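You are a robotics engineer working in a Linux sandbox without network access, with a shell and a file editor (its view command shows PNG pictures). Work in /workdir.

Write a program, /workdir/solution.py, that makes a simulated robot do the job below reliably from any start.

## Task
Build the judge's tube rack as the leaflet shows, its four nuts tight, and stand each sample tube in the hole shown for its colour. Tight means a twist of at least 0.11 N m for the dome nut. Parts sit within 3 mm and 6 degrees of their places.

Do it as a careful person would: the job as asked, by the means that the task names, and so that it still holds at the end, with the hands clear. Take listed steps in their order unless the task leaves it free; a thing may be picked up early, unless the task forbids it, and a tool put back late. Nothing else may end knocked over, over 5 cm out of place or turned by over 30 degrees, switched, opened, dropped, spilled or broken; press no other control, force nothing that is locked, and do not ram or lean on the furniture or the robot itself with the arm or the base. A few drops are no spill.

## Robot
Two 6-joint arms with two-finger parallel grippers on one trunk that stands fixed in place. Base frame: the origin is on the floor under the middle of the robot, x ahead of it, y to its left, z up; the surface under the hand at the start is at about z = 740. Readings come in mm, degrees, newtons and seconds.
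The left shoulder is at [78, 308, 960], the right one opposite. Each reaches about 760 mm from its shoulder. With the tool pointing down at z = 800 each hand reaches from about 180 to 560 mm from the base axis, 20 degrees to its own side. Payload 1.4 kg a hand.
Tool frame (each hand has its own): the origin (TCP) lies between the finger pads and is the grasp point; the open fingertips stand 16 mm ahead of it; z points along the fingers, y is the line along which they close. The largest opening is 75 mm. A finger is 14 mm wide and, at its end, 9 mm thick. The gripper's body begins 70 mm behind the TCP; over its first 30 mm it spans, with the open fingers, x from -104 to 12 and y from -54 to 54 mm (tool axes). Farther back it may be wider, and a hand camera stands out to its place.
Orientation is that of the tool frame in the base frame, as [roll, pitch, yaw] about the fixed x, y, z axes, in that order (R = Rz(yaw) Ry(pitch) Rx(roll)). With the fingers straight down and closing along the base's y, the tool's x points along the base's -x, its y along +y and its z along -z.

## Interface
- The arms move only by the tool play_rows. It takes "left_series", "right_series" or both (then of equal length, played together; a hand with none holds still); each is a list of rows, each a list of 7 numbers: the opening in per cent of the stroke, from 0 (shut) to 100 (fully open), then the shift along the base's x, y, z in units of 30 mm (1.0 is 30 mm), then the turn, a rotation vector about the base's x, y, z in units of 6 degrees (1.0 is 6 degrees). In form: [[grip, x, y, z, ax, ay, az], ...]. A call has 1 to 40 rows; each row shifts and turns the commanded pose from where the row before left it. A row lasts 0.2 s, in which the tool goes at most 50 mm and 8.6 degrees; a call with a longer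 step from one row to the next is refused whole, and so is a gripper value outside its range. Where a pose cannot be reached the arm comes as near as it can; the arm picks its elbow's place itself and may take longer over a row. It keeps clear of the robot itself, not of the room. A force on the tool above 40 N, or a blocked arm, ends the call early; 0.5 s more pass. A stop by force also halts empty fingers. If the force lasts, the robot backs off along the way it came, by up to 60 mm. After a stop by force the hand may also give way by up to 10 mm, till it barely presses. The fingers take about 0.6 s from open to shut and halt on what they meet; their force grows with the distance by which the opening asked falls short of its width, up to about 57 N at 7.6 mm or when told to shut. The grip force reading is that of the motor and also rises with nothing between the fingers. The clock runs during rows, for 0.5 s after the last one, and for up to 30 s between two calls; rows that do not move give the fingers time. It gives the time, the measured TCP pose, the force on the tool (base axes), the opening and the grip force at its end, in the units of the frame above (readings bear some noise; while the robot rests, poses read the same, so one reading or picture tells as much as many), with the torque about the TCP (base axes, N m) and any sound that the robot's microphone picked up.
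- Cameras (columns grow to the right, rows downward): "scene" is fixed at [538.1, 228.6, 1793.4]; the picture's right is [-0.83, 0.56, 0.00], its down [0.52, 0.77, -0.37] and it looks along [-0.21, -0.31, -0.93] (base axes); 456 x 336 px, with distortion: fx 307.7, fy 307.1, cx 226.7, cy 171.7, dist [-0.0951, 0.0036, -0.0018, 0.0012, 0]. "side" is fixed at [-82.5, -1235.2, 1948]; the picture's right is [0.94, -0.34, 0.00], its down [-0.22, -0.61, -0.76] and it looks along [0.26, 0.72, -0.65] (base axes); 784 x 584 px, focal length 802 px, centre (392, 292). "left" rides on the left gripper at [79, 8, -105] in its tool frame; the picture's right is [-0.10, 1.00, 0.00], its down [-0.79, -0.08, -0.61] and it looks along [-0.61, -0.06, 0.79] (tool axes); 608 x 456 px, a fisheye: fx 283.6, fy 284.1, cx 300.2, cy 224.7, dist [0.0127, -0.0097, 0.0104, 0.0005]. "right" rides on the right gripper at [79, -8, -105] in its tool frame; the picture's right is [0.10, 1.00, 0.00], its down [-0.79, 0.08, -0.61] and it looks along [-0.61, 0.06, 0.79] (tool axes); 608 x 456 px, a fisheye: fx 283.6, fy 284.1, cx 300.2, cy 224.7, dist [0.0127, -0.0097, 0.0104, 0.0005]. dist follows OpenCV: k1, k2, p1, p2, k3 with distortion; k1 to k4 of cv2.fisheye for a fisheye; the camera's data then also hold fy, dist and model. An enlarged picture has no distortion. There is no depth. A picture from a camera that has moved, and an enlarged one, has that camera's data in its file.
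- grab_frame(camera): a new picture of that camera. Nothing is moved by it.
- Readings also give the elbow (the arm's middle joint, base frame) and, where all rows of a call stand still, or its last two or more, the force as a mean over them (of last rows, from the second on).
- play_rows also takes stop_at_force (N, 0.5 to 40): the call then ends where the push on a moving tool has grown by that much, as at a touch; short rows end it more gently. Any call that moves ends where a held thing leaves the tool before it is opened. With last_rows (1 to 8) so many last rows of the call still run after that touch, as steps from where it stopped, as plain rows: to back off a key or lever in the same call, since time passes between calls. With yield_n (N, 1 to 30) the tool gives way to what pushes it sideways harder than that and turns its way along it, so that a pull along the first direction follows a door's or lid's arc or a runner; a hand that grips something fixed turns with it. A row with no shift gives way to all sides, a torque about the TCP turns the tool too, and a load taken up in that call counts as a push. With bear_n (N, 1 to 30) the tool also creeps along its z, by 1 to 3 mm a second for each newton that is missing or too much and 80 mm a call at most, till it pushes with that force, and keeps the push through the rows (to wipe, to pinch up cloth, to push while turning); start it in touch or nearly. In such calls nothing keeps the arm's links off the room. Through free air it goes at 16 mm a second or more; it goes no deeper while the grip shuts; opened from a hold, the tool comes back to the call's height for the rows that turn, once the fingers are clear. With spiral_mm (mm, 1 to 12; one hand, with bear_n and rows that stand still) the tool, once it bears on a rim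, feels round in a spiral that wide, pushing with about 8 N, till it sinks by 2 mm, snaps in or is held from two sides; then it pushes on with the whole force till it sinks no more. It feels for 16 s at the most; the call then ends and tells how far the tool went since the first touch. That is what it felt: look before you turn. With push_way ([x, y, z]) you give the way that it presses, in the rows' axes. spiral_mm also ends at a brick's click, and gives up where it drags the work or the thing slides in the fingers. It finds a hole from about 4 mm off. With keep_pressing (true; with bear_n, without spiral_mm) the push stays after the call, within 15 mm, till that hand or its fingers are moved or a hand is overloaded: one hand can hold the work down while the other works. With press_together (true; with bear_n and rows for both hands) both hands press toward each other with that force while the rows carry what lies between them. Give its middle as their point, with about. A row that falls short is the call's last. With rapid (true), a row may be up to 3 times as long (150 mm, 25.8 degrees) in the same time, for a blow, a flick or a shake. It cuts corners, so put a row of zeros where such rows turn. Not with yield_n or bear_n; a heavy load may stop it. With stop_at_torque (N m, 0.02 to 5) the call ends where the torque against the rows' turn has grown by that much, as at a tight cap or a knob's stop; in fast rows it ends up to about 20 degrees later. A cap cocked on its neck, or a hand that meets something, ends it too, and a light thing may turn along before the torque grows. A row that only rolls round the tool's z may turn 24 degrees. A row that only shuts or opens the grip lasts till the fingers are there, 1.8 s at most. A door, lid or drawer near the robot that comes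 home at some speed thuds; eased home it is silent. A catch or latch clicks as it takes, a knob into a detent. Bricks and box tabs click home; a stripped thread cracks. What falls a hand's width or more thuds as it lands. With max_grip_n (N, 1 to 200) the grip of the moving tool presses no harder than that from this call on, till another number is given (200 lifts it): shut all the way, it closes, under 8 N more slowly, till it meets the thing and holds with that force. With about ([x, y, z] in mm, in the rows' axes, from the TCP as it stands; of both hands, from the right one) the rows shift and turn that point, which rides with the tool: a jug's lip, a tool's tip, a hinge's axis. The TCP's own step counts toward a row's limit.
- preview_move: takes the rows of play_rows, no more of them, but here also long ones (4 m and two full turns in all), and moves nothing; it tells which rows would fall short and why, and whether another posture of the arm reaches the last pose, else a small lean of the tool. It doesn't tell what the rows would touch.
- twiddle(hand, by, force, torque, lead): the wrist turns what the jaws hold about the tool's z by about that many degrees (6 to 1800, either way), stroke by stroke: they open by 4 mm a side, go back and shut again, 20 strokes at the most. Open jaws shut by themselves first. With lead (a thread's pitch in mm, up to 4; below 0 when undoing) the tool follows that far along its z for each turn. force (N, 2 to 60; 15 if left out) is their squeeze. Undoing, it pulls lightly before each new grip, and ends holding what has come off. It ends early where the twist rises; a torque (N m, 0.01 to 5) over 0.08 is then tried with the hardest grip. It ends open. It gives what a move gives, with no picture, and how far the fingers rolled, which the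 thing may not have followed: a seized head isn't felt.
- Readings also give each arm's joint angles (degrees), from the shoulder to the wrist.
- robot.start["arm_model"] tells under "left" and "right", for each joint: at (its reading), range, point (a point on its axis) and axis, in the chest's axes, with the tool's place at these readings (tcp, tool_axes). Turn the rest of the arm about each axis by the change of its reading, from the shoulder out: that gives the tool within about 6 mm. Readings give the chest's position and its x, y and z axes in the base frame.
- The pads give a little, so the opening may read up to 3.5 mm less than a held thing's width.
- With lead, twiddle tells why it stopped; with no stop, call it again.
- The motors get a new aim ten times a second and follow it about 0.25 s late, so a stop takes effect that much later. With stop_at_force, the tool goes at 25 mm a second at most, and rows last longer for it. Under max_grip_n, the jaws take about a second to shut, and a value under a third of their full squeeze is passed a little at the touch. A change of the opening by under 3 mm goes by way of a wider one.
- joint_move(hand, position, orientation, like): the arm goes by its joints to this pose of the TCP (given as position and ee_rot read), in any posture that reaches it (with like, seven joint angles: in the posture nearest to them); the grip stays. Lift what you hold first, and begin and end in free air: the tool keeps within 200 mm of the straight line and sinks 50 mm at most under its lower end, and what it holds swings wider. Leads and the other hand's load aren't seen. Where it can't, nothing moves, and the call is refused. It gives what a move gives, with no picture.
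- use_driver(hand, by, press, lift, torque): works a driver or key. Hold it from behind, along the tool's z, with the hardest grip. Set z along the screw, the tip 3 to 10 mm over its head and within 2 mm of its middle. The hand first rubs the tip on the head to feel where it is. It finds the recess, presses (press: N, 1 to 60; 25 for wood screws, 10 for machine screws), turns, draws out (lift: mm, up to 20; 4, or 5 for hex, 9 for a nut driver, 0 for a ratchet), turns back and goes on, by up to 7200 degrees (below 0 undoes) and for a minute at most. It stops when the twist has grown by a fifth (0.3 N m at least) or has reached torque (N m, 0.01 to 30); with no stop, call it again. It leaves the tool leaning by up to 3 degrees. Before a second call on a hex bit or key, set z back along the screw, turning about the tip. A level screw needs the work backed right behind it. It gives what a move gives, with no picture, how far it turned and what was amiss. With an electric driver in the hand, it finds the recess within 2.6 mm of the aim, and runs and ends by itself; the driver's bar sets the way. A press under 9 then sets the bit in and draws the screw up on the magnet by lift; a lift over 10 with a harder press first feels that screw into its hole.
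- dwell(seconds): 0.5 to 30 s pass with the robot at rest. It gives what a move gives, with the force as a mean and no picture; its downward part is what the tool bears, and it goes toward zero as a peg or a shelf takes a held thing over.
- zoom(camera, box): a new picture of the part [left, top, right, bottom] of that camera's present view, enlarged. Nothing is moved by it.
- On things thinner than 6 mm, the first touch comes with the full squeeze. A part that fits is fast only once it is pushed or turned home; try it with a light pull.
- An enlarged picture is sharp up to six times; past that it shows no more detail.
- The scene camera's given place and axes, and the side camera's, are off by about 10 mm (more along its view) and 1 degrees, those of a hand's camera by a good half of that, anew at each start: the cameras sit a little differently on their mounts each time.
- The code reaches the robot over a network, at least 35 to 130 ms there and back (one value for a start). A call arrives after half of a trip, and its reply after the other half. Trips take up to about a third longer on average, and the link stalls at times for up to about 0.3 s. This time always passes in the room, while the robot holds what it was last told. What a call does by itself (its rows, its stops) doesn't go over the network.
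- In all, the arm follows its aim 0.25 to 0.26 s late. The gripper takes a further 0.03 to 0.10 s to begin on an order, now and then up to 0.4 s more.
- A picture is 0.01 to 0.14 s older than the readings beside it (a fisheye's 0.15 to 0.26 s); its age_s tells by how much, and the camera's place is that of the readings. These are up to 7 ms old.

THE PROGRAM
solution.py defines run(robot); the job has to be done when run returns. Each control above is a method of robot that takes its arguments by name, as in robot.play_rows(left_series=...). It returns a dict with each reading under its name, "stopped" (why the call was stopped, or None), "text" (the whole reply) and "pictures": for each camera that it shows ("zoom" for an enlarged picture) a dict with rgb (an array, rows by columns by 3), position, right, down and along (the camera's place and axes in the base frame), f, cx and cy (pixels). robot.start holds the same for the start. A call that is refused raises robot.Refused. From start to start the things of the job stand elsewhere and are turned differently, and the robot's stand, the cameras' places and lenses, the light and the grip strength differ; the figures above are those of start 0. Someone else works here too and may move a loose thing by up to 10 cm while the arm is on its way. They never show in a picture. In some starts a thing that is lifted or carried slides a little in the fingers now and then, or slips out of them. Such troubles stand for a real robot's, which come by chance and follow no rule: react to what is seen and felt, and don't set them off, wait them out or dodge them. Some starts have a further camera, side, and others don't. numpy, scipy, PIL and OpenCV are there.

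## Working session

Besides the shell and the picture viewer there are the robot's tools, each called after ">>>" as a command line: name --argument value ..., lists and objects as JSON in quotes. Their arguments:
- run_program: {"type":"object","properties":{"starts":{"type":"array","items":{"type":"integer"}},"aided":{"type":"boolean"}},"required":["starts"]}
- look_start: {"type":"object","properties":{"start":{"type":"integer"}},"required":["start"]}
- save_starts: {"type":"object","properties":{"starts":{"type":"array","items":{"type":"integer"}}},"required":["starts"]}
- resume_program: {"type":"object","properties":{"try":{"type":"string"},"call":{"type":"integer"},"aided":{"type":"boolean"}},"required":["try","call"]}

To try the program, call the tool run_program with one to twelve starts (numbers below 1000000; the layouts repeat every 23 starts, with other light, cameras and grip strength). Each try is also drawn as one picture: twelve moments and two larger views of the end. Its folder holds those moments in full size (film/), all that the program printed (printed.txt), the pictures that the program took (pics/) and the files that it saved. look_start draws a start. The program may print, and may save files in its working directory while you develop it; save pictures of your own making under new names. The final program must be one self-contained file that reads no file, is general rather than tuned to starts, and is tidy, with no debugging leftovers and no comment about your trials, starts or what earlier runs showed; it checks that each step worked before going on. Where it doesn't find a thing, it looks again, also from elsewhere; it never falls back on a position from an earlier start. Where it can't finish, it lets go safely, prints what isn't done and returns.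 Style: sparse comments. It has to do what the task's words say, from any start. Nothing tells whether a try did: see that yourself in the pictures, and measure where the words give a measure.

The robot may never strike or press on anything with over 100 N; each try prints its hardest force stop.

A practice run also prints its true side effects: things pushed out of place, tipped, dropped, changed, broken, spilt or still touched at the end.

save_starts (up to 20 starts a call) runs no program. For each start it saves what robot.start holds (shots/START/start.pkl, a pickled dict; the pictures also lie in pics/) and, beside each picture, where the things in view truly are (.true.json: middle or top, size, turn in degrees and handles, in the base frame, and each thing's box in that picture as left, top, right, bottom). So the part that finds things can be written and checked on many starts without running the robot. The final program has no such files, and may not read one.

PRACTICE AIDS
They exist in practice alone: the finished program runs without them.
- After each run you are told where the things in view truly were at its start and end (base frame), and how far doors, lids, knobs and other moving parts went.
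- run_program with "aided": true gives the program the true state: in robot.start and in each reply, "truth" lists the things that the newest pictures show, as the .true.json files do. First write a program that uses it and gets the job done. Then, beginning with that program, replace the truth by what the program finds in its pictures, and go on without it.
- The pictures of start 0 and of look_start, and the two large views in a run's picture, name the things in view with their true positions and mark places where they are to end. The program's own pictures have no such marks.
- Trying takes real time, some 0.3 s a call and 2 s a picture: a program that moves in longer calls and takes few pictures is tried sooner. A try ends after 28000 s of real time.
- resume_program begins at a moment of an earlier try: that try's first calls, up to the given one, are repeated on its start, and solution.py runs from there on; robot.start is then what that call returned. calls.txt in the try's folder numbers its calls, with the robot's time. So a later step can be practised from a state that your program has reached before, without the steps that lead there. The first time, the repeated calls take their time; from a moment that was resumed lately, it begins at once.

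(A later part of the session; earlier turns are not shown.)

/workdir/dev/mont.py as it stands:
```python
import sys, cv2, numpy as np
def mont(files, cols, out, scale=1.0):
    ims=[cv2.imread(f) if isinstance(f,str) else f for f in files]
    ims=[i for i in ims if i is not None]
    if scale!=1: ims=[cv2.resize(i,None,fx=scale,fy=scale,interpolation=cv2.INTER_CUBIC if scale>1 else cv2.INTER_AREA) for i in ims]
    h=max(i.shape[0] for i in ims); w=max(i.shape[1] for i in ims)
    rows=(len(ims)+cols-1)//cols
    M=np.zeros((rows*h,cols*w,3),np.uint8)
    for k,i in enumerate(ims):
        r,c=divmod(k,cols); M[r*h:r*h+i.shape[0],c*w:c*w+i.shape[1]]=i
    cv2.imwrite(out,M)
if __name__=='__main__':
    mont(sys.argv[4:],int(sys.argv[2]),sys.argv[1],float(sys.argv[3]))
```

```bash
cd /workdir; cat src/i_work.py
```

```text
# ---------------------------------------------------------------- looking round

VIEWS = {  # x, y, z, heading, lean, roll
    "left": [(340, 140, 950, 50, -15, 20), (270, 160, 960, -15, 25, -20), (250, -50, 925, 0, 25, -5),
             (470, -90, 955, 0, 35, -30), (530, 50, 930, 10, 30, 15), (460, 80, 985, -60, 25, 0),
             (500, 180, 945, -35, 50, 30), (550, 70, 940, -60, 40, 35), (390, 320, 965, -90, -20, 25),
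             (530, 440, 955, -30, 20, 15), (490, 430, 925, -45, 40, 5), (330, 460, 965, -65, 5, 15),
             (320, 460, 960, -35, 25, 30), (230, 460, 945, -20, 40, -5)],
    "right": [(470, -330, 935, 65, 35, 25), (360, -470, 950, 30, 50, -15), (440, -470, 930, 65, 15, -5),
              (470, -310, 930, 85, -20, -30), (420, -190, 940, 90, 25, -20), (510, -260, 940, 75, 40, -5),
              (510, -320, 1000, 55, 35, -35), (560, -140, 940, 65, 45, -30), (490, 40, 950, 25, 30, 30),
              (420, 40, 955, -10, 30, -35), (380, 30, 1020, 30, 25, 10), (360, 10, 935, 55, 45, 15),
              (260, 30, 945, -5, 30, -25), (270, -110, 935, 0, 30, 15)]}


class Lost(Trouble):
    """A thing is not where it was thought to be."""


def parking(hand):
    return frame((270, 470 * hand.side, 990), facing(hand.side * 30 * DEG))


def look_round(hand, offset):
    pictures = []
    for view in VIEWS[hand.name]:
        with contextlib.suppress(Trouble):
            hand.swing([hand.joints(frame(view[:3] + offset, facing(*np.array(view[3:]) * DEG)))], still=3)
            pictures.append(hand.look())
    hand.swing([hand.joints(parking(hand))])
    return pictures


def locate_resting(picture, pose, outline, reach):
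    """Fits the outline of a thing that rests on level ground."""
    ground = frame(pose[:3, 3])
    score, moved = locate(picture, [ground], moved_outline(outline, inv(ground) @ pose), reach, (4, 4, 0.5, 0.1, 0.1, 15), ground)
    return score, moved @ inv(ground) @ pose


def examine_part(hand, part, scene):
    """Looks closely at a small part, to tell what it is and how it rests."""
    picture = mask_hand(hand.zoom(part.middle, 38))
    grounds = {scene.ground(point) for point in corners(frame(part.middle), 9, 9)}
    found = []
    for lying in (part.lying, not part.lying):
        for z in grounds:
            place = picture.at_height(picture.project(np.r_[part.middle[:2], scene.ground(part.middle)]), z)
            for kind, (_, pose) in guesses([picture], place, 8.75, lying).items():
                score, pose = locate_resting(picture, pose, OUTLINES[kind], 1)
                found.append((score + 0.06 * (kind != "short") - 0.05 * lying, kind, pose))
        score, kind, pose = max(found, key=lambda option: option[0])
        if score > 0.72:
            break
    if score < 0.55:
        raise Lost("a small part is not where it was")
    part.kind, part.pose, part.examined = kind, pose, True


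def examine_slab(hand, slab, load=None):
    """Measures anew where the rack or a loose plate is."""
    picture = mask_hand(hand.look())
    if load is not None:
        picture.hide(apply(picture.tool, load))
    resting = flat((*slab.place[:2], BASE_TOP if slab.kind == "base" else slab.place[2]), yaw_of(slab.pose))
    deeper = unit(slab.place - picture.pose[:3, 3])
    near = [(4, [shifted(resting, deeper * depth)]) for depth in (0, -4, 4, -9, 9)]
    far = [(20, [shifted(resting @ flat((0, 0, 0), (a + b) * DEG), deeper * depth) for b in (-4, 0, 4)])
           for a in (0, -12, 12) for depth in (0, -12, 12)]
    best = (0, None)
    for trials, enough in ((near, 0.68), (far, 0.33)):
        best = max([best] + [locate(picture, poses, slab.outline, reach, (3 * reach, 3 * reach, 3, 0.7, 0.7, reach), resting)
                             for reach, poses in trials], key=lambda found: found[0])
        if best[0] > enough:
            slab.pose = best[1]
            return
    raise Lost(f"the {slab.kind} is not where it was")


def examine_tube(hand, tube):
    picture = mask_hand(hand.zoom(apply(tube.pose, EZ * 105), 30))
    score, tube.pose = locate_resting(tube.channel(picture), tube.pose, tube.outline, 8)
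    if score < 0.35:
        raise Lost("a tube is not where it was")


def examine_held(picture, thing, held):
    """Measures how a thing sits in the fingers. Returns its pose in the tool's axes."""
    pose, view = picture.tool @ held, thing.channel(picture)
    if thing.kind == "plate":
        score, fitted = locate(view, [pose], thing.outline, 2, (2, 2, 1.5, 2, 2, 1.5), pose)
    else:
        deeper = unit(pose[:3, 3] - picture.pose[:3, 3])
        score, fitted = max((locate(view, [shifted(pose, deeper * d)], thing.outline, 2, (1.5, 1.5, 1.5, 1.2, 1.2, 8))
                             for d in (0, -2, 2)), key=lambda found: found[0])
    return inv(picture.tool) @ fitted if score > 0.5 else held


def examine_tip(picture, tip, load):
    """By how much a rod's tip is off from where the rack's outline puts it."""
    picture = copy.copy(picture)
    picture.free = picture.free.copy()
    picture.hide(apply(picture.tool, load))
    score, fitted = locate(picture, [frame(tip)], tip_outline, 2.5, (2, 2, 0.7, 0.1, 0.1, 0.1), frame(tip))
    return (fitted[:3, 3] - tip) * (score > 0.5)


def examine_seat(hand, rack, part):
    """Whether a part is seen in its place on the rack, and the pose that it has there."""
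    pose = rack.pose @ part.pose
    if part.kind == "plate":
        score, fitted = locate(mask_hand(hand.look()), [pose], OUTLINES["slab"], 2, (2, 2, 4, 3, 3, 1), pose)
        return score > 0.35 and abs(apply(inv(pose) @ fitted, RODS)[:, 2]).max() < 4, fitted
    picture = mask_hand(hand.zoom(apply(pose, EZ * (105 if part.kind == "tube" else SIZES[part.kind][0] / 2)), 30))
    if part.kind == "nut":
        trials = [pose @ flat(EZ * z, a * DEG) for a in range(0, 60, 10) for z in (0.5, 2.5, 4.5)]
        score, fitted = locate(picture, trials, part.outline, 1.5, (1, 1, 1.5, 2, 2, 10))
    else:
        score, fitted = locate(part.channel(picture), [pose], part.outline, 5 if part.kind == "tube" else 2, (2, 2, 1, 1, 1, 1), pose)
    return score > 0.45, fitted


# ---------------------------------------------------------------- picking and placing

def clear_above(hand, M, relief, opening, load=None, least=0):
    """The lowest pose above a given one that has room all round, or else the highest in reach."""
    found = M
    for height in range(10, 260, 10):
        cost, q = posture_cost(hand, shifted(M, EZ * height))
        if cost == np.inf:
            break
        found = shifted(M, EZ * height)
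        if height >= least and clearance(hand, q, relief, opening, load, found) == MARGINS[0]:
            break
    return found


def short_of(hand, M):
    return hand.tool[2, 3] - M[2, 3]


PECKS = [[(0, 0), (1.5, 0), (-1.5, 0), (0, 3)], [(0, 0), (0, 1.5), (0, -1.5), (3, 0), (-3, 0)], [(0, 0), (2, 2), (-2, -2), (0, 0)]]


class Spanner:
    """A hand that stands over a nut of the rack to turn it, between a first and a last heading."""
    SIXTH, HEIGHT = 60 * DEG, 4

    def __init__(self, hand, rack, nut, first, last):
        self.hand, self.rack, self.nut, self.first, self.last = hand, rack, nut, first, last
        self.heading, self.lead = first, np.zeros(3)

    def pose(self, heading, height=HEIGHT):
        return nut_grip(apply(self.rack.pose, self.nut.place), heading, height)

    def arc(self, opening, end, pace, push=0, **options):
        """Sets the fingers and swings to a heading, with the command pushed beyond the nut."""
        hand = self.hand
        hand.grip = opening
        shares = eased(int(abs(end - self.heading) / (pace * DEG)) + 1)
        poses = [shifted(hand.as_read(hand.joints(self.pose(a))), self.lead + push) for a in self.heading + (end - self.heading) * shares]
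        stopped = hand.play([hand.aim] + poses, 1, rapid=pace > 8, **options)
        self.heading = end + wrap(yaw_of(hand.tool) - np.pi - end - 1.5) + 1.5 if stopped else end
        self.lead *= not stopped
        return stopped

    def shift(self, heading):
        """Takes a new grip on the flats that are next to a heading, inside the swing."""
        sixths = (heading - self.heading) / self.SIXTH
        return self.arc(NUT_GAP, self.heading + self.SIXTH * np.trunc(sixths + 0.02 * np.sign(sixths)), 18)

    def stroke(self):
        """Turns the nut on with a light grip. Returns why the arm stopped, if it did."""
        start, miss = self.heading, self.hand.tool[:3, 3] - self.pose(self.heading)[:3, 3]
        stopped = self.arc(0, self.last, 13, -3.5 * EZ, max_grip_n=20, stop_at_torque=0.08)
        self.nut.turns += (start - self.heading) / (2 * np.pi)
        self.lead -= miss / 2 * (not stopped)
        return stopped

    def twist(self, count):
        twists = [self.hand.twist]
        while len(twists) < count:
            self.hand.play([], 1)
            twists.append(self.hand.twist)
        return np.mean(twists)

    def tighten(self, idle):
        """Turns the nut with the hardest grip, leaning on the rack so that it stays. Returns whether the nut got tight."""
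        hand, rack = self.hand, self.rack
        push = -10 * EZ + 3 * unit((rack.place - apply(rack.pose, self.nut.place)) * (1, 1, 0))
        yaw, tight = yaw_of(rack.pose), False
        hand.fingers(0, 200, 3)
        while not tight and self.heading - 6 * DEG > self.last:
            if self.arc(0, self.heading - 6 * DEG, 6, push):
                raise Trouble("the arm was stopped")
            twist = self.twist(2) - idle
            if twist > 0.1:
                examine_slab(hand, rack)
                slipped = wrap(yaw - yaw_of(rack.pose)) > 3 * DEG
                twist = self.twist(6) - idle if slipped or twist > 0.18 else twist
                tight = twist > (0.15 if slipped else 0.21)
                if slipped:
                    break
        self.arc(0, self.heading + 1.5 * DEG, 6)
        return tight


class Worker:
    def __init__(self, robot):
        self.hands = [Hand(robot, name) for name in ("left", "right")]
        self.scene, self.calibration = Scene(), Calibration(self.hands)
        self.surveys = 0
        self.hand = self.thing = self.held = self.gripped = self.rough = None

    @property
    def load(self):
        """Points on the held thing in the tool's axes. The heavy base is given room to sag."""
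        if self.thing is None:
            return None
        return apply(self.held, box_points((-82, -50, -35), (82, 37, 0), 12) if self.thing.kind == "base" else self.thing.body)

    def carry(self, stopped=None):
        """Checks that a move ran to its end, and that what the hand held is still in it."""
        if self.thing and self.hand.opening < max(self.gripped - 4, self.gripped / 3):
            kind, self.thing = self.thing.kind, None
            raise Lost(f"a {kind} slipped out of the fingers")
        if stopped:
            raise Trouble("the arm was stopped")

    def rise(self, hand, least=0):
        relief = self.scene.relief(self.thing)
        self.carry(hand.glide(clear_above(hand, hand.tool, relief, max(hand.grip, hand.opening), self.load, least)))

    def go(self, hand, M):
        self.carry(travel(hand, M, self.scene.relief(self.thing), self.load))

    def park(self, hand):
        if not hand.parked:
            self.rise(hand)
            self.go(hand, parking(hand))
            hand.parked = True

    def use(self, hand):
        for other in self.hands:
            if other is not hand:
                self.park(other)
        self.hand, hand.parked = hand, False

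    def survey(self):
        """Looks over the table with both hands' cameras, from a little elsewhere each time."""
        for hand in self.hands:
            if self.scene.rack:
                self.park(hand)
            hand.grip, hand.parked = STROKE, True
            hand.swing([hand.joints(parking(hand))])
        offset = turn(EZ * 2.4 * self.surveys) @ np.array([22, 0, 12]) * (self.surveys > 0)
        pictures = [picture for hand in self.hands for picture in look_round(hand, offset)]
        self.surveys += 1
        self.take_in(pictures)

    def take_in(self, pictures):
        if self.scene.rack:
            self.scene.take_in_slabs([mask_hand(picture) for picture in pictures])
        else:
            self.calibration.begin(pictures)
            self.calibration.refine(pictures, self.scene.take_in_slabs(pictures), 10)
        if self.scene.rack:
            self.scene.take_in_rest(pictures)

    def view(self, point):
        hand, M = plan_view(self.scene, self.hands, point)
        self.use(hand)
        hand.grip = 50
        self.go(hand, M)
        hand.play([], 1)
        return hand

    def examine(self, hand, thing):
        if thing.kind in ("base", "plate"):
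            examine_slab(hand, thing)
        elif thing.kind == "tube":
            examine_tube(hand, thing)
        else:
            examine_part(hand, thing, self.scene)

    def pick(self, plan):
        """Picks a thing up. Returns False if a closer look calls for another plan."""
        thing, hand, hold = plan.thing, plan.hand, plan.hold
        self.use(hand)
        hand.grip = plan.pick.opening
        over = clear_above(hand, plan.pick.pose @ hold.tool, self.scene.relief(), hand.grip, least=60)
        self.go(hand, over)
        hand.play([], 1)
        before = copy.copy(thing)
        self.examine(hand, thing)
        if (thing.kind, thing.lying) != (before.kind, before.lying) or norm(thing.middle - before.middle) > 12:
            return False
        near = [pose for pose in hold.poses(thing) if apart(pose, plan.pick.pose)[1] < 32 * DEG]
        stance = best_stance(hand, hold.tool, near, self.scene.relief(thing), [hand.grip])
        if stance.pose is None:
            return False
        grasp = stance.pose @ hold.tool
        self.carry(hand.glide(shifted(grasp, over[:3, 3] - (plan.pick.pose @ hold.tool)[:3, 3]), still=0))
        self.carry(hand.glide(shifted(grasp, EZ * 22)))
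        hand.trim(shifted(grasp, EZ * 22), 1.0)
        self.carry(hand.onward(grasp, still=2))
        if short_of(hand, grasp) > 5:
            raise Trouble("the fingers met something on their way down")
        hand.trim(grasp, 0.7, 2)
        self.held = inv(hand.tool) @ stance.pose
        if thing.kind in SIZES:
            self.held[1, 3] = inv(hold.tool)[1, 3]
        if abs(grasp[2, 1]) > 0.1:
            hand.onward(shifted(grasp, -3 * EZ))
        hand.fingers(0, hold.force)
        if not max(-3.8, -hold.width / 2) < hand.opening - hold.width < 3 + 2 * hold.rough:
            hand.fingers(stance.opening)
            thing.examined = False
            raise Trouble(f"the fingers missed the {thing.kind}")
        self.thing, self.gripped, self.rough = thing, hand.opening, hold.rough
        self.scene.loose = [other for other in self.scene.loose if other is not thing]
        self.rise(hand, 20)
        return True

    def let_go(self, opening):
        self.hand.fingers(opening)
        thing, self.thing = self.thing, None
        return thing

    def stance(self, goal):
        return goal.stance(self.hand, inv(self.held), self.gripped + 1, self.rough and self.thing.lying)

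    def hover(self, goal, height):
        """Brings the held thing over its goal, measuring both. Returns the stance there."""
        hand, rack, kind = self.hand, self.scene.rack, goal.kind
        stance = self.stance(goal)
        if stance.pose is None:
            raise Trouble(f"the {kind} cannot reach its place in this grip")
        spin = inv(goal.pose) @ stance.pose
        aim = shifted(stance.pose @ inv(self.held), EZ * height)
        if apart(hand.tool, aim)[0] > 25:
            self.go(hand, clear_above(hand, aim, self.scene.relief(self.thing), hand.opening, self.load))
        for _ in range(3 * (kind != "base")):
            aim = shifted(goal.pose @ spin @ inv(self.held), EZ * height)
            self.carry(hand.glide(aim, still=2))
            hand.trim(aim, 1.5, 1)
            self.carry(hand.play([], 1))
            if goal.on_rack:
                examine_slab(hand, rack, self.load)
            stance.pose = goal.pose @ spin
            if not self.rough:
                length = SIZES[kind][0] if kind in SIZES else 0
                middle = apply(hand.tool @ self.held, EZ * (length - 7 if kind == "tube" else length / 2 - 8))
                picture = mask_hand(hand.zoom(middle, length / 2 + 18 if kind in SMALL else 25) if length else hand.look())
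                self.held = examine_held(picture, self.thing, self.held)
                if goal.on_rack and kind in SMALL:
                    tip = apply(rack.pose, np.r_[goal.local[:2, 3], ROD_TIP])
                    stance.pose = shifted(stance.pose, examine_tip(picture, tip, self.load))
            length, angle = apart(hand.tool @ self.held, shifted(stance.pose, EZ * height))
            if length < 6 and angle < 4 * DEG:
                break
        return stance

    def put_down(self, goal):
        """Sets the held thing down on the table."""
        hand = self.hand
        stance = self.hover(goal, 15)
        end = shifted(stance.pose @ inv(self.held), EZ * (stance.drop - 0.5))
        self.carry(hand.glide(end, 10, 2) if goal.kind == "base" else hand.onward(end, 6, 2))
        thing = self.let_go(stance.opening)
        thing.pose = stance.pose
        if thing.kind != "base":
            self.scene.loose.append(thing)
        self.rise(hand, 50)
        hand.play([], 1)
        self.examine(hand, thing)

    def seek(self, goal):
        """Pecks about the held thing's way in till it enters. Returns the stance over its seat."""
        hand, nut = self.hand, goal.kind == "nut"
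        entry = {"plate": ROD_TIP + 4, "tube": 60}.get(goal.kind, ROD_TIP) - goal.local[2, 3]
        depth, entered, blocked = (6, -2.5, -np.inf) if nut else (9, -5.5, -np.inf)
        for offsets in PECKS:
            stance = self.hover(goal, entry + 14)
            centre = stance.pose
            for offset in offsets:
                stance.pose = centre @ frame((*offset, 0))
                mouth = shifted(stance.pose @ inv(self.held), EZ * entry)
                hand.trim(shifted(mouth, EZ * 3.5), 0.7)
                self.carry(hand.onward(shifted(mouth, -EZ * depth), 5, 3))
                height = short_of(hand, mouth)
                blocked = max(blocked, height)
                if height < entered or (nut and height < blocked - 2):
                    return stance
                self.carry(hand.glide(shifted(mouth, EZ * 4), 10))
        raise Trouble(f"the {goal.kind} does not go in")

    def thread_on(self, goal):
        """Lowers the held thing over a rod or into a hole of the rack, and lets go."""
        hand, rack = self.hand, self.scene.rack
        stance = self.seek(goal)
        if goal.kind != "nut":
            self.carry(hand.onward(shifted(stance.pose @ inv(self.held), EZ * (stance.drop + 1)), 10, 2))
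        part = Thing(goal.kind, goal.local)
        part.colour = self.let_go(stance.opening).colour
        rack.parts.append(part)
        self.rise(hand, 30)
        hand.play([], 1)
        if not examine_seat(hand, rack, part)[0]:
            self.confirm(part)

    def confirm(self, part):
        """Looks at a part of the rack from elsewhere, and strikes it off if it is not there."""
        rack = self.scene.rack
        top = SIZES[part.kind][0] if part.kind in SIZES else 0
        hand = self.view(apply(rack.pose, part.place + EZ * top))
        examine_slab(hand, rack)
        if not examine_seat(hand, rack, part)[0]:
            rack.parts.remove(part)
            raise Lost(f"a {part.kind} is not in its place")

    def screw_down(self, nut):
        """Turns a nut stroke by stroke till it seats, and tightens it."""
        rack = self.scene.rack
        hand, first, last = plan_strokes(self.scene, self.hands, nut)
        if hand is None:
            raise Trouble("no hand can turn a nut")
        spanner = Spanner(hand, rack, nut, first, last)
        self.use(hand)
        hand.grip = NUT_GAP
        self.go(hand, clear_above(hand, spanner.pose(first), self.scene.relief(), NUT_GAP, least=30))
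        hand.play([], 1)
        examine_slab(hand, rack)
        there, pose = examine_seat(hand, rack, nut)
        if not there:
            return self.confirm(nut)
        spanner.heading = first - (first - yaw_of(pose)) % spanner.SIXTH
        self.carry(hand.glide(spanner.pose(spanner.heading, 25), still=0))
        self.carry(hand.glide(spanner.pose(spanner.heading), 10))
        idle = []
        for count in range(1, 36):
            seated = spanner.stroke()
            if not 12 < hand.opening < 18:
                hand.fingers(NUT_GAP)
                return self.confirm(nut)
            idle += [hand.twist] * (not seated)
            self.carry(spanner.shift(first))
            if seated or count % 5 == 0:
                examine_slab(hand, rack)
            if seated:
                nut.tight = spanner.tighten(np.median(idle + [0.03]))
                self.carry(spanner.shift(spanner.heading if nut.tight else first))
            if nut.tight:
                self.rise(hand, 30)
                hand.play([], 1)
                examine_slab(hand, rack)
                return self.confirm(nut) if not examine_seat(hand, rack, nut)[0] else None
        raise Trouble("a nut does not seat")
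```

```bash
cd /workdir; cat src/j_job.py; for f in dev/go.py dev/build.py dev/x_head.py dev/x_common.py dev/x_dev.py dev/x_run.py dev/x_o.py dev/t_v.py dev/t_lib.py dev/ed.py; do echo "#### $f"; cat $f; done
```

```text
# ---------------------------------------------------------------- the job

class Job(Worker):
    def __init__(self, robot):
        super().__init__(robot)
        self.stale, self.sited = True, False

    def wanted_pairs(self):
        """The loose things that could go onto the rack next, each with its seat."""
        kind, seats = self.scene.rack.open_seats()
        things = sorted((thing for thing in self.scene.loose if thing.kind == kind), key=lambda thing: thing.place[0])
        return [(thing, seat) for seat in seats for thing in things
                if kind != "tube" or thing.colour == self.scene.colours[norm(HOLES - seat, axis=1).argmin()]]

    def follow_lead(self):
        """Looks closely at a small part of doubtful kind, or at something that may be one."""
        scene = self.scene
        doubtful = [thing for thing in scene.loose if thing.kind in SMALL and not thing.examined]
        surplus = [thing for thing in doubtful if sum(other.kind == thing.kind for other in scene.loose) > scene.wanted(thing.kind)]
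        if scene.rack.open_seats()[0] not in SMALL or not doubtful + scene.leads:
            raise Lost(f"no {scene.rack.open_seats()[0]} is to be seen")
        thing = (sorted(surplus or doubtful, key=lambda thing: thing.score) + scene.leads)[0]
        scene.leads = [lead for lead in scene.leads if lead is not thing]
        try:
            examine_part(self.view(thing.middle), thing, scene)
        except Trouble:
            scene.loose = [other for other in scene.loose if other is not thing]
        else:
            if thing not in scene.loose:
                scene.loose.append(thing)

    def move(self, plan):
        picked = self.pick(plan)
        if picked:
            (self.thread_on if plan.goal.on_rack else self.put_down)(plan.goal)
        return picked

    def advance(self):
        """Does the next thing that is to be done. Returns False if nothing is left."""
        scene = self.scene
        if self.stale:
            self.survey()
            if not scene.rack or not scene.colours:
                raise Lost("the base or the leaflet is not to be seen")
            self.stale = False
        elif not self.sited:
            plan = plan_site(scene, self.hands)
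            self.sited = not plan.hand or self.move(plan)
        elif any(part.kind == "nut" and not part.tight for part in scene.rack.parts):
            self.screw_down(next(part for part in scene.rack.parts if part.kind == "nut" and not part.tight))
        elif not scene.rack.open_seats()[1]:
            return False
        elif not self.wanted_pairs():
            self.follow_lead()
        else:
            plan = plan_part(scene, self.hands, self.wanted_pairs())
            if not plan.hand:
                raise Lost(f"no {scene.rack.open_seats()[0]} can be reached")
            self.move(plan)
        return True

    def recover(self, trouble):
        """Frees the hand after a step that went wrong."""
        hand = self.hand
        self.stale = self.stale or isinstance(trouble, Lost)
        if hand and not hand.parked:
            hand.shunned.append((hand.q, 1.0))
            self.rise(hand, 20)
        if self.thing:
            for spot in free_spots(self.scene, self.hands, self.thing):
                goal = Goal(self.scene, self.thing, spot)
                if self.stance(goal).pose is not None:
                    return self.put_down(goal)

    def work(self):
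        setbacks, trouble, most = 0, None, 0
        while setbacks < 6:
            try:
                if trouble:
                    trouble, last = None, trouble
                    self.recover(last)
                elif not self.advance():
                    break
            except Trouble as error:
                trouble, setbacks = error, setbacks + 1
                print("Setback:", error)
            built = sum(1 + part.tight for part in self.scene.rack.parts) if self.scene.rack else 0
            if built > most:
                most, setbacks = built, 0
        for hand in self.hands:
            self.park(hand)
        print("Still to do:", self.scene.rack.open_seats()[0])


def run(robot):
    Job(robot).work()
#### dev/go.py
"""go.py [survey | RUN STEP]: builds the logging solution; prints the call to resume from."""
import sys,os,re,subprocess
os.chdir('/workdir'); a=sys.argv[1:]; res=None
if a==['survey']: res='survey'
elif a:
    res=f'/workdir/runs/{a[0]}/c{a[1]}.pkl'; log=open(f'runs/{a[0]}/log.txt').read()
    m=re.search(rf'STEP {a[1]} calls (\d+)',log)
    if m:
        base=re.search(r'BASE = (\d+)',open(f'runs/{a[0]}/solution.py').read()); call=int(base.group(1))+int(m.group(1))
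    else: call=int(a[2])
    print('resume',a[0],'call',call)
open('dev/x_head.py','w').write(f'RESUME = {res!r}\nBASE = {call if len(a)>1 else 60 if a else 0}\n')
subprocess.run('python3 dev/build.py dev/x_head.py dev/x_common.py dev/x_dev.py dev/x_run.py',shell=True)
#### dev/build.py
import glob,sys,os
os.chdir('/workdir')
s=''.join(open(f).read() for f in sorted(glob.glob('src/*.py')))
open('dev/S.py','w').write(s)
for t in sys.argv[1:]: s+='\n\n'+open(t).read()
open('solution.py','w').write(s)
#### dev/x_head.py
RESUME = '/workdir/runs/021_start26/c10.pkl'
BASE = 402
#### dev/x_common.py
import pickle, time
np.set_printoptions(precision=2, suppress=True, linewidth=160)
def truths(r, name):
    t = r['truth']; out = {}
    for v in (t.values() if isinstance(t, dict) else [t]):
        for o in (v['things'] if isinstance(v, dict) else v):
            if name in o['name']: out[tuple(o['centre'])] = o
    return list(out.values())
def save_state(name, hands, **more):
    pickle.dump(dict(hands=[{k: v for k, v in h.__dict__.items() if k not in ('robot', 'model')} | {'scaled': h.model.scaled} for h in hands], **more), open(name, 'wb'))
def load_state(name, robot):
    d = pickle.load(open(name, 'rb')); hands = [Hand(robot, n) for n in ('left', 'right')]
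    for h, s in zip(hands, d['hands']):
        s = dict(s); h.model.set(s.pop('scaled')); h.__dict__.update(s)
    return hands, d
def slim(p):
    return dict(rgb=p.rgb, focal=p.focal, centre=p.centre, lens=p.lens, pose=p.pose, q=p.q, causes=p.causes, hand=p.hand.name, opening=p.opening, tool=p.tool)
def fat(d, hands=None):
    data = dict(rgb=d['rgb'], f=d['focal'][0], fy=d['focal'][1], cx=d['centre'][0], cy=d['centre'][1], position=d['pose'][:3, 3], right=d['pose'][:3, 0], down=d['pose'][:3, 1], along=d['pose'][:3, 2])
    if d['lens'] is not None: data.update(model='fisheye', dist=d['lens'][:4][::-1])
    p = Picture(data); p.q, p.causes, p.opening, p.tool = d['q'], d['causes'], d['opening'], d['tool']
    if hands:
        p.hand = hands[d['hand'] == 'right']; p.tool = p.hand.model.frames(p.q, p.causes)[6]; p.pose = p.tool @ p.hand.model.mount
    return p
def draw(p, items, scale=1):
    im = cv2.resize(p.rgb[:, :, ::-1], None, fx=scale, fy=scale, interpolation=cv2.INTER_CUBIC)
    for pose, outline in items:
        rows = seen_from(p, pose, outline)
        if not len(rows): continue
        uv, _ = lay_over(p, pose, rows)
        for u, ok in zip(uv, p.shows(uv)):
            cv2.circle(im, np.int32(np.clip((u + .5) * scale - .5, -999, 9999) * 16), 12, (0, 0, 255) if ok else (255, 200, 0), -1, cv2.LINE_AA, 4)
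    return im
LOG = []
def note(tag, p):
    LOG.append(slim(p) | dict(tag=tag)); pickle.dump(LOG, open('log.pkl', 'wb')); return p
def say(tag, h):
    r = h.reply; n = h.name
    print(tag, 't%.0f' % r['time'], h.tool[:3, 3].round(1), 'F', h.force, 'M', r[n + '_moment'], 'op', h.opening, r[n + '_grip_force'], r['stopped'] or '')
def refit(h, pose, outline, tag='fit', spread=(8, 8, 3, .7, .7, 3), window=5):
    h.play([], 1); f = mask_hand(note(tag, h.look()))
    new, info = fit(f, pose, outline, spread, window)
    print(tag, unstep(inv(pose) @ new) / (1, 1, 1, DEG, DEG, DEG), np.round(support(f, new, outline), 2)); return new, f
def basic_relief(st):
    r = Relief()
    for k, M in st['marks']:
        r.block(apply(M, SLAB[:, :3]), M[2, 3])
        if k == 'base':
            for c in RODS: r.post(apply(M, c), 3, 819)
    r.block(grid((270, 410), (-265, -100)), 860); r.block(grid((730, 1000), (-60, 390)), 1050)
    return r
#### dev/x_dev.py
import sys, types, os, traceback
_mod = sys.modules.setdefault(__name__, types.ModuleType(__name__))
_out = open('log.txt', 'a'); _n = [0]; _now = [0.0]
def log(*a):
    _flush()
    print('%5.0f' % _now[0], *a, file=_out, flush=True)
def _who(k=2):
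    f = sys._getframe(k); names = []
    while f and len(names) < 2:
        if not f.f_code.co_name.startswith(('_', '<', 'locate')): names.append(f.f_code.co_name)
        f = f.f_back
    return '.'.join(names[::-1])
_locate = locate; _fits = []
def locate(picture, poses, outline, reach, spread, expected=None):
    score, pose = _locate(picture, poses, outline, reach, spread, expected)
    key = (_who(), getattr(picture, 'number', -1))
    if _fits and _fits[0][0] != key: _flush()
    _fits.append((key, score, pose, poses[0] if expected is None else expected, picture, outline))
    if len(_fits) == 1: _fits.append(None)
    best = max((f for f in _fits if f), key=lambda f: f[1])
    if best[2] is pose: _fits[1] = None; _drawn[0] = draw(picture, [(pose, outline)])
    return score, pose
_drawn = [None]
def _flush():
    if not _fits: return
    all_ = [f for f in _fits if f]; key, score, pose, ref, picture, outline = max(all_, key=lambda f: f[1]); _fits.clear(); _n[0] += 1
    log(' fit%03d' % _n[0], key[0], 'pic%d' % key[1], '%.2f' % score, (unstep(inv(ref) @ pose) / (1, 1, 1, DEG, DEG, DEG)).round(1), ' '.join('%.0f' % (100 * f[1]) for f in all_[:16]) if len(all_) > 1 else '')
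    os.makedirs('fits', exist_ok=True); cv2.imwrite('fits/%03d.jpg' % _n[0], _drawn[0])
_picture = Hand.picture
def _pic(self, data):
    p = _picture(self, data); os.makedirs('shots', exist_ok=True); p.number = len(os.listdir('shots'))
    pickle.dump(slim(p) | dict(rgb=cv2.imencode('.png', p.rgb)[1]), open('shots/%d.pkl' % p.number, 'wb')); return p
Hand.picture = _pic
_read = Hand.read
def _rd(self, reply):
    _read(self, reply); _now[0] = reply['time']
    if hasattr(self, 'aim'):
        log('  ', self.name[0], _who(3), self.tool[:3, 3].round(1), 'lag', (self.reading[:3, 3] - getattr(self, '_goal', self.aim)[:3, 3]).round(1), 'F', self.force.round(0), 'M', *reply[self.name + '_moment'], 'yaw %.0f' % (yaw_of(self.tool) / DEG), 'op', self.opening, (reply['stopped'] or '')[:70])
Hand.read = _rd
_rows = Hand.rows
def _rw(self, poses):
    self._goal = poses[-1]; return _rows(self, poses)
Hand.rows = _rw
class _P(pickle.Pickler):
    def persistent_id(self, o):
        if o is _robot[0]: return 'robot'
        if isinstance(o, type) and o.__module__ == __name__: return 'class ' + o.__name__
class _U(pickle.Unpickler):
    def persistent_load(self, k): return _robot[0] if k == 'robot' else globals()[k[6:]]
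_robot = [None]
def checkpoint(job, name):
    job.calibration.sightings = []
    for h in job.hands:
        h.reply = {k: v for k, v in h.reply.items() if k != 'pictures'}
        if h.lens is not None: h.lens.rgb = h.lens.free = None; h.lens.cache = {}
    _P(open(f'{name}.pkl', 'wb')).dump(job); log('CHECKPOINT', name, 'time', _now[0], 'cpu %.0f' % time.process_time())
def restore(robot, path):
    _robot[0] = robot; return _U(open(path, 'rb')).load()
def from_survey(robot, cls, n):
    _robot[0] = robot; job = cls(robot); hands, _ = load_state(f'/workdir/runs/019_start{n}/state.pkl', robot)
    for h, g in zip(job.hands, hands): h.__dict__.update({k: v for k, v in g.__dict__.items() if k in ('slack', 'grip', 'reading', 'q', 'aim', 'opening')}); h.parked = True
    pics = [fat(d, job.hands) for d in pickle.load(open(f'/workdir/runs/019_start{n}/log.pkl', 'rb'))]
    for h in job.hands: h.lens = copy.copy(next(p for p in pics if p.hand is h))
    job.surveys = 1; job.take_in(pics); return job
START = int(os.getcwd().split('start')[-1].split('_')[0]) if 'start' in os.getcwd() else 0
#### dev/x_run.py
class _Robot:
    def __init__(s, r): s._r, s.start, s.Refused, s.n = r, r.start, r.Refused, 0; s.seen = {}
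    def __getattr__(s, k):
        f = getattr(s._r, k)
        def call(**a):
            s.n += 1; r = f(**a)
            if 'time' in r: _now[0] = r['time']
            if k == 'play_rows':
                for l in r['text'].split('\n'):
                    if 'sound' in l or 'heard' in l or 'out of reach' in l: log('TEXT', l[:200])
            if r.get('truth') and 'pictures' in r and k != 'play_rows':
                pickle.dump((_now[0], r['truth']), open('truth.pkl', 'ab'))
            return r
        return call
def _lean(M): return np.degrees(np.arccos(-M[2, 2]))
_move, _advance, _recover, _take_in = Job.move, Job.advance, Job.recover, Job.take_in
def _mv(self, p):
    log('PLAN', p.thing.kind, p.thing.colour or '', 'lying' * bool(p.thing.lying), p.thing.place.round(), p.hand.name, 'lean %.0f' % _lean(p.hold.tool), 'rough' * p.hold.rough, 'cost %.1f' % p.cost, '->', 'rack' * p.goal.on_rack, p.goal.local[:3, 3].round(), 'drop', p.end.drop)
    return _move(self, p)
_k = [0]
def _adv(self):
    _k[0] += 1; checkpoint(self, 'c%d' % _k[0]); log('STEP', _k[0], 'calls', _robot[0].n, 'parts', len(self.scene.rack.parts) if self.scene.rack else None)
    return _advance(self)
def _rec(self, t):
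    log('TROUBLE', type(t).__name__, t, '@', '>'.join(f.name for f in traceback.extract_tb(t.__traceback__) if f.name[0] != '_')); return _recover(self, t)
def _ti(self, pics):
    _take_in(self, pics); sc = self.scene
    log('SURVEY', [p.number for p in pics[:1] if hasattr(p, 'number')], sc.complete(), sc.rack and (sc.rack.place.round(), round(yaw_of(sc.rack.pose) / DEG)), sc.colours, ' '.join('%s%.0f(%.0f,%.0f)' % (t.kind[0], 100 * t.score, *t.place[:2]) for t in sc.loose), '|', ' '.join('%s%.0f(%.0f,%.0f)' % (t.kind[0], 100 * t.score, *t.place[:2]) for t in sc.leads))
Job.move, Job.advance, Job.recover, Job.take_in = _mv, _adv, _rec, _ti
def run(robot):
    robot = _robot[0] = _Robot(robot)
    if RESUME == 'survey': job = from_survey(robot, Job, START); job.stale = False
    elif RESUME: job = restore(robot, RESUME); upgrade(job, robot)
    else: job = Job(robot)
    job.work(); log('END calls', robot.n, 'cpu %.0f' % time.process_time())
def upgrade(job, robot):
    job.__class__ = Job; fresh = Job(robot); fresh.stale = False; fresh.sited = True
    for o, f in [(job, fresh), (job.scene, fresh.scene)] + list(zip(job.hands, fresh.hands)) + [(t, Thing('short', np.eye(4))) for t in job.scene.loose + job.scene.leads + ([job.scene.rack] + job.scene.rack.parts if job.scene.rack else [])]:
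        for k, v in f.__dict__.items(): o.__dict__.setdefault(k, v)
    if job.scene.table is None: job.scene.table = getattr(job.scene, 'area', None)
#### dev/x_o.py
def run(robot):
    robot = _robot[0] = _Robot(robot)
    job = restore(robot, RESUME); upgrade(job, robot); scene = job.scene; rack = scene.rack
    job.advance(); nut = rack.parts[-1]; left = job.hands[0]
    foot = apply(rack.pose, nut.place)
    cam = np.array([foot[0] - 20, foot[1] + 290, 835.0]); R = facing(-86 * DEG, 54 * DEG)
    left.grip = 75; travel(left, frame(cam - R @ left.model.mount[:3, 3], R), scene.relief()); left.play([], 2); left.look()
    def spy(tag):
        r = robot.zoom(camera='left', box=spy.box); p = left.picture(r['pictures']['zoom'])
        t = [(o['name'], o['centre'], o.get('yaw', o.get('turn'))) for o in truths(r, 'nut')] if r.get('truth') else None
        log('SPY', tag, 'pic', p.number, t)
    left.lens.pose = left.tool @ left.model.mount; u = np.round(left.lens.project(foot + 8 * EZ)); spy.box = [int(u[0] - 40), int(u[1] - 30), int(u[0] + 40), int(u[1] + 30)]
    spy('placed')
    hand, first, last = plan_strokes(scene, job.hands, nut); sp = Spanner(hand, rack, nut, first, last)
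    hand.grip = NUT_GAP; job.go(hand, clear_above(hand, sp.pose(first), scene.relief(), NUT_GAP, least=30)); hand.play([], 1)
    examine_slab(hand, rack); there, pose = examine_seat(hand, rack, nut)
    sp.heading = first - (first - yaw_of(pose)) % sp.SIXTH
    hand.glide(sp.pose(sp.heading, 25), still=0); hand.glide(sp.pose(sp.heading), 10); spy('over')
    inward = unit((rack.place - apply(rack.pose, nut.place)) * (1, 1, 0))
    def pressing(conditions, steps):
        hand.fingers(0, 200, 3)
        for down, side in conditions:
            yaw = yaw_of(rack.pose)
            for k in range(steps):
                if sp.heading - 8 * DEG < last: return
                sp.arc(0, sp.heading - 8 * DEG, 6, -down * EZ + side * inward)
                tw = sp.twist(4); examine_slab(hand, rack); slip = wrap(yaw - yaw_of(rack.pose)) / DEG
                log('EXP', down, side, k, 'twist %.3f slip %.1f' % (tw, slip), hand.force, (hand.tool[:3, 3] - sp.pose(0)[:3, 3]))
                if k % 3 == 0: spy('pressing')
                if slip > 3: break
        sp.arc(0, sp.heading + 1.5 * DEG, 6)
    for count in range(1, 24):
        start, miss = sp.heading, hand.tool[:3, 3] - sp.pose(sp.heading)[:3, 3]
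        stopped = sp.arc(0, last, 8, -3.5 * EZ, max_grip_n=20, stop_at_torque=0.1)
        nut.turns += (start - sp.heading) / (2 * np.pi); sp.lead -= miss / 2 * (not stopped)
        spy('stroke %d turns %.2f %s' % (count, nut.turns, bool(stopped)))
        sp.shift(first)
        if count % 5 == 0 or stopped: examine_slab(hand, rack)
        if count == 2: pressing(((10, 3),), 10); sp.shift(first)
        if stopped and nut.turns > 2.5: break
    pressing(((0, 0), (6, 0), (10, 0), (10, 3)), 6); sp.shift(sp.heading); job.rise(hand, 30); spy('end')
#### dev/t_v.py
"""t_v.py RUN cols scale items...   (number = shot, fNNN = fit)"""
import pickle,cv2,sys,numpy as np
from mont import mont
run=sys.argv[1]; ims=[]
for n in sys.argv[4:]:
    im=cv2.imread(f'../runs/{run}/fits/{int(n[1:]):03d}.jpg') if n[0]=='f' else cv2.imdecode(pickle.load(open(f'../runs/{run}/shots/{n}.pkl','rb'))['rgb'],1)[:,:,::-1].copy()
    cv2.putText(im,n,(5,25),0,.8,(0,255,255),2); ims.append(im)
mont(ims,int(sys.argv[2]),'/workdir/dev/v.png',float(sys.argv[3]))
#### dev/t_lib.py
import sys; sys.path.insert(0,'/workdir/dev')
exec(open('/workdir/dev/S.py').read()); exec(open('/workdir/dev/x_common.py').read())
from mont import mont
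def shot(run,n):
    d=pickle.load(open(f'/workdir/runs/{run}/shots/{n}.pkl','rb')); d['rgb']=cv2.imdecode(d['rgb'],1); return fat(d)
class U(pickle.Unpickler):
    def persistent_load(s,k): return None if k=='robot' else globals()[k[6:]]
def job_at(run,k): return U(open(f'/workdir/runs/{run}/c{k}.pkl','rb')).load()
def show(ims,cols,scale=1): mont(ims,cols,'/workdir/dev/v.png',scale)
#### dev/ed.py
def sub(path, old, new):
    path='/workdir/src/'+path; s=open(path).read(); assert s.count(old)==1, (path, old[:40], s.count(old)); open(path,'w').write(s.replace(old,new))
def cut(path, start, end, new):
    path='/workdir/src/'+path; s=open(path).read(); i=s.index(start); j=s.index(end,i) if end else len(s); open(path,'w').write(s[:i]+new+s[j:])
```

```bash
cd /workdir; ls runs/031_start26 runs/031_start26/* | head -120 | tr '\n' ' '; echo; grep -v '^ *[0-9]*    [lr] ' runs/031_start26/log.txt | cut -c1-170 | head -120; cd dev; python3 t_v.py 031_start26 4 0.6 5 8 10 12 20 30 37 40 42 44 46 47
```

```text
runs/031_start26/c1.pkl runs/031_start26/calls.txt runs/031_start26/film.png runs/031_start26/log.txt runs/031_start26/printed.txt runs/031_start26/solution.py runs/031_start26/truth.pkl  runs/031_start26: c1.pkl calls.txt film film.png fits log.txt pics printed.txt shots solution.py truth.pkl  runs/031_start26/film: 00_0s.png 01_26s.png 02_63s.png 03_89s.png 04_159s.png 05_201s.png 06_285s.png 07_359s.png 08_496s.png 09_624s.png 10_824s.png 11_878s.png  runs/031_start26/fits: 001.jpg 002.jpg 003.jpg 004.jpg 005.jpg 006.jpg 007.jpg 008.jpg 009.jpg 010.jpg 011.jpg 012.jpg 013.jpg 014.jpg 015.jpg 016.jpg 017.jpg 018.jpg 019.jpg 020.jpg 021.jpg 022.jpg 023.jpg 024.jpg  runs/031_start26/pics: 445_left.json 445_left.png 453_zoom.json 453_zoom.png 468_right.json 468_right.png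 469_zoom.json 469_zoom.png 476_zoom.json 476_zoom.png 481_left.json 481_left.png 482_zoom.json 482_zoom.png 486_right.json 486_right.png 487_zoom.json 487_zoom.png 490_zoom.json 490_zoom.png 492_zoom.json 492_zoom.png 495_zoom.json 495_zoom.png 503_right.json 503_right.png 504_zoom.json 504_zoom.png 509_right.json 509_right.png 514_right.json 514_right.png 519_right.json 519_right.png 520_zoom.json 520_zoom.png 525_right.json 525_right.png 530_right.json 530_right.png 536_right.json 536_right.png 537_zoom.json 537_zoom.png 542_right.json 542_right.png 547_right.json 547_right.png 552_right.json 552_right.png 553_zoom.json 553_zoom.png 557_zoom.json 557_zoom.png 561_zoom.json 561_zoom.png 564_zoom.json 564_zoom.png 
  571 CHECKPOINT c1 time 570.9 cpu 1
  571 STEP 1 calls 0 parts 10
  571 PLAN nut   [431.  66. 740.] right lean 12  cost 0.5 -> rack [-63. -19.  60.] drop 0
  590  fit001 examine.examine_part pic0 0.76 [ 0.8  0.4  0.1 -0.   0.   2.4] 61 32 76
  608  fit002 hover.examine_slab pic1 0.89 [-0.8  3.8  0.7 -0.   0.   0.8] 89 89 87 89 84
  608  fit003 hover.examine_held pic2 0.77 [ 0.6  0.5 -1.9  0.3 -0.3  0.1] 66 56 77
  611  fit004 hover.examine_tip pic2 0.81 [ 0.1  1.2  0.2 -0.  -0.  -0. ] 
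  624  fit005 thread_on.examine_seat pic3 0.75 [ 1.4 -0.8  3.4  0.5  0.2 30.4] 
  625 SPY placed pic 5 []
  630  fit006 run.examine_slab pic6 0.79 [ 2.5 -0.1 -0.9 -0.1  0.2 -0. ] 79 79 79 62 64
  633  fit007 run.examine_seat pic7 0.78 [ 0.6 -0.9  2.9  1.2  1.3 29.6] 
  635 SPY over pic 8 []
  642 SPY stroke 1 turns 0.42 False pic 9 []
  655 SPY stroke 2 turns 0.92 False pic 10 []
  664  fit008 pressing.examine_slab pic11 0.79 [ 0.9  0.4 -2.7 -0.3 -0.5 -0.2] 78 79 79 50 72
  664 EXP 10 3 0 twist 0.038 slip 0.2 [-1.6 -0.2 12.3] [ 0.37 -0.23  1.48]
  664 SPY pressing pic 12 []
  670  fit009 pressing.examine_slab pic13 0.79 [-0.4  0.1 -3.3 -0.3 -0.4 -0.1] 78 79 78 57 79
  670 EXP 10 3 1 twist 0.073 slip 0.3 [-0.8  2.  15.3] [ 0.19 -0.34  1.18]
  675  fit010 pressing.examine_slab pic14 0.77 [ 0.2  0.  -3.3 -0.1 -0.1 -0.1] 77 77 77 57 77
  675 EXP 10 3 2 twist 0.043 slip 0.4 [-0.6  3.  16.7] [ 0.5  -0.57  0.74]
  680  fit011 pressing.examine_slab pic15 0.74 [-0.1  0.1 -3.3 -0.1 -0.2  0.1] 74 74 71 56 69
  680 EXP 10 3 3 twist 0.080 slip 0.4 [ 2.2  2.5 17.7] [ 0.26 -0.71  0.73]
  680 SPY pressing pic 16 []
  686  fit012 pressing.examine_slab pic17 0.78 [ 0.3 -0.4 -2.4 -0.6 -0.3  0. ] 78 78 72 52 72
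  686 EXP 10 3 4 twist 0.045 slip 0.4 [-0.3  2.1 15.1] [ 0.22 -0.1  -0.18]
  691  fit013 pressing.examine_slab pic18 0.83 [-0.1  0.1 -2.1 -0.6 -0.3 -0. ] 83 83 69 54 51
  691 EXP 10 3 5 twist 0.025 slip 0.4 [-0.3  0.  13.7] [ 0.03  0.01 -0.39]
  696  fit014 pressing.examine_slab pic19 0.87 [-0.   0.5 -2.  -0.6 -0.4 -0. ] 86 87 77 56 49
  696 EXP 10 3 6 twist 0.028 slip 0.4 [-0.5  1.4 15.2] [-0.01  0.16 -0.81]
  696 SPY pressing pic 20 []
  702  fit015 pressing.examine_slab pic21 0.87 [-0.6  0.  -2.4 -0.1 -0.2 -0.1] 87 87 86 49 55
  702 EXP 10 3 7 twist 0.035 slip 0.4 [ 1.8  1.  14.4] [-0.46 -0.48 -0.39]
  707  fit016 pressing.examine_slab pic22 0.88 [-0.1  0.1 -2.2 -0.2 -0.4 -0. ] 86 88 88 54 49
  707 EXP 10 3 8 twist 0.070 slip 0.5 [-1.1  1.2 15.2] [-0.5  -0.13 -0.83]
  712  fit017 pressing.examine_slab pic23 0.89 [ 0.2 -0.  -2.  -0.1 -0.4 -0.1] 89 89 89 52 64
  712 EXP 10 3 9 twist 0.043 slip 0.5 [ 0.1 -0.4 16. ] [-0.65  0.06 -1.03]
  712 SPY pressing pic 24 []
  726 SPY stroke 3 turns 1.37 False pic 25 []
  737 SPY stroke 4 turns 1.87 False pic 26 []
  749 SPY stroke 5 turns 2.37 False pic 27 []
  762  fit018 run.examine_slab pic28 0.72 [ 0.1 -0.5 -2.7  0.1 -0.   0.2] 72 72 72 59 72
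  762 SPY stroke 6 turns 2.87 False pic 29 []
  775 SPY stroke 7 turns 3.37 False pic 30 []
  787 SPY stroke 8 turns 3.87 False pic 31 []
  799 SPY stroke 9 turns 4.37 False pic 32 []
  810 SPY stroke 10 turns 4.87 False pic 33 []
  824  fit019 run.examine_slab pic34 0.71 [ 0.7 -0.2 -3.2  0.4  0.5 -0.1] 71 71 71 52 71
  824 SPY stroke 11 turns 5.37 False pic 35 []
  836 SPY stroke 12 turns 5.87 False pic 36 []
  842 SPY stroke 13 turns 5.88 True pic 37 []
  846  fit020 run.examine_slab pic38 0.70 [-0.2  0.3 -3.4  0.6  0.6  0. ] 70 70 70 58 70
  850  fit021 pressing.examine_slab pic39 0.69 [ 3.8 -3.7 -3.4 -0.5  0.6 -8.3] 36 38 34 38 33 56 50 60 68 50 69 21 22 10
  850 EXP 0 0 0 twist 0.235 slip 8.4 [-0.7 -1.3 -0.2] [ 1.14  3.53 -0.72]
  850 SPY pressing pic 40 []
  857  fit022 pressing.examine_slab pic41 0.73 [-0.3  1.1 -3.5  0.4  0.2 -3.1] 59 64 73 49 71
  857 EXP 6 0 0 twist 0.497 slip 3.1 [-2.3 -1.7  4.7] [ 0.73  2.   -1.12]
  857 SPY pressing pic 42 []
  862  fit023 pressing.examine_slab pic43 0.73 [-0.5 -5.1 -4.7  0.6  0.1 -7.1] 38 37 36 37 24 65 46 61 73 46 71 25 24 8
  862 EXP 10 0 0 twist 0.522 slip 7.1 [-1.4  1.7 12.7] [ 0.89  1.92 -0.81]
  862 SPY pressing pic 44 []
  871  fit024 pressing.examine_slab pic45 0.75 [-0.5 -3.1 -3.9  0.2 -0.3 -4.7] 43 45 43 38 38 75 53 64 67 50 64 26 26 10
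  871 EXP 10 3 0 twist 0.650 slip 4.7 [ 2.2  3.3 12.9] [ 0.74  2.67 -1.67]
  871 SPY pressing pic 46 []
  878 SPY end pic 47 []
```

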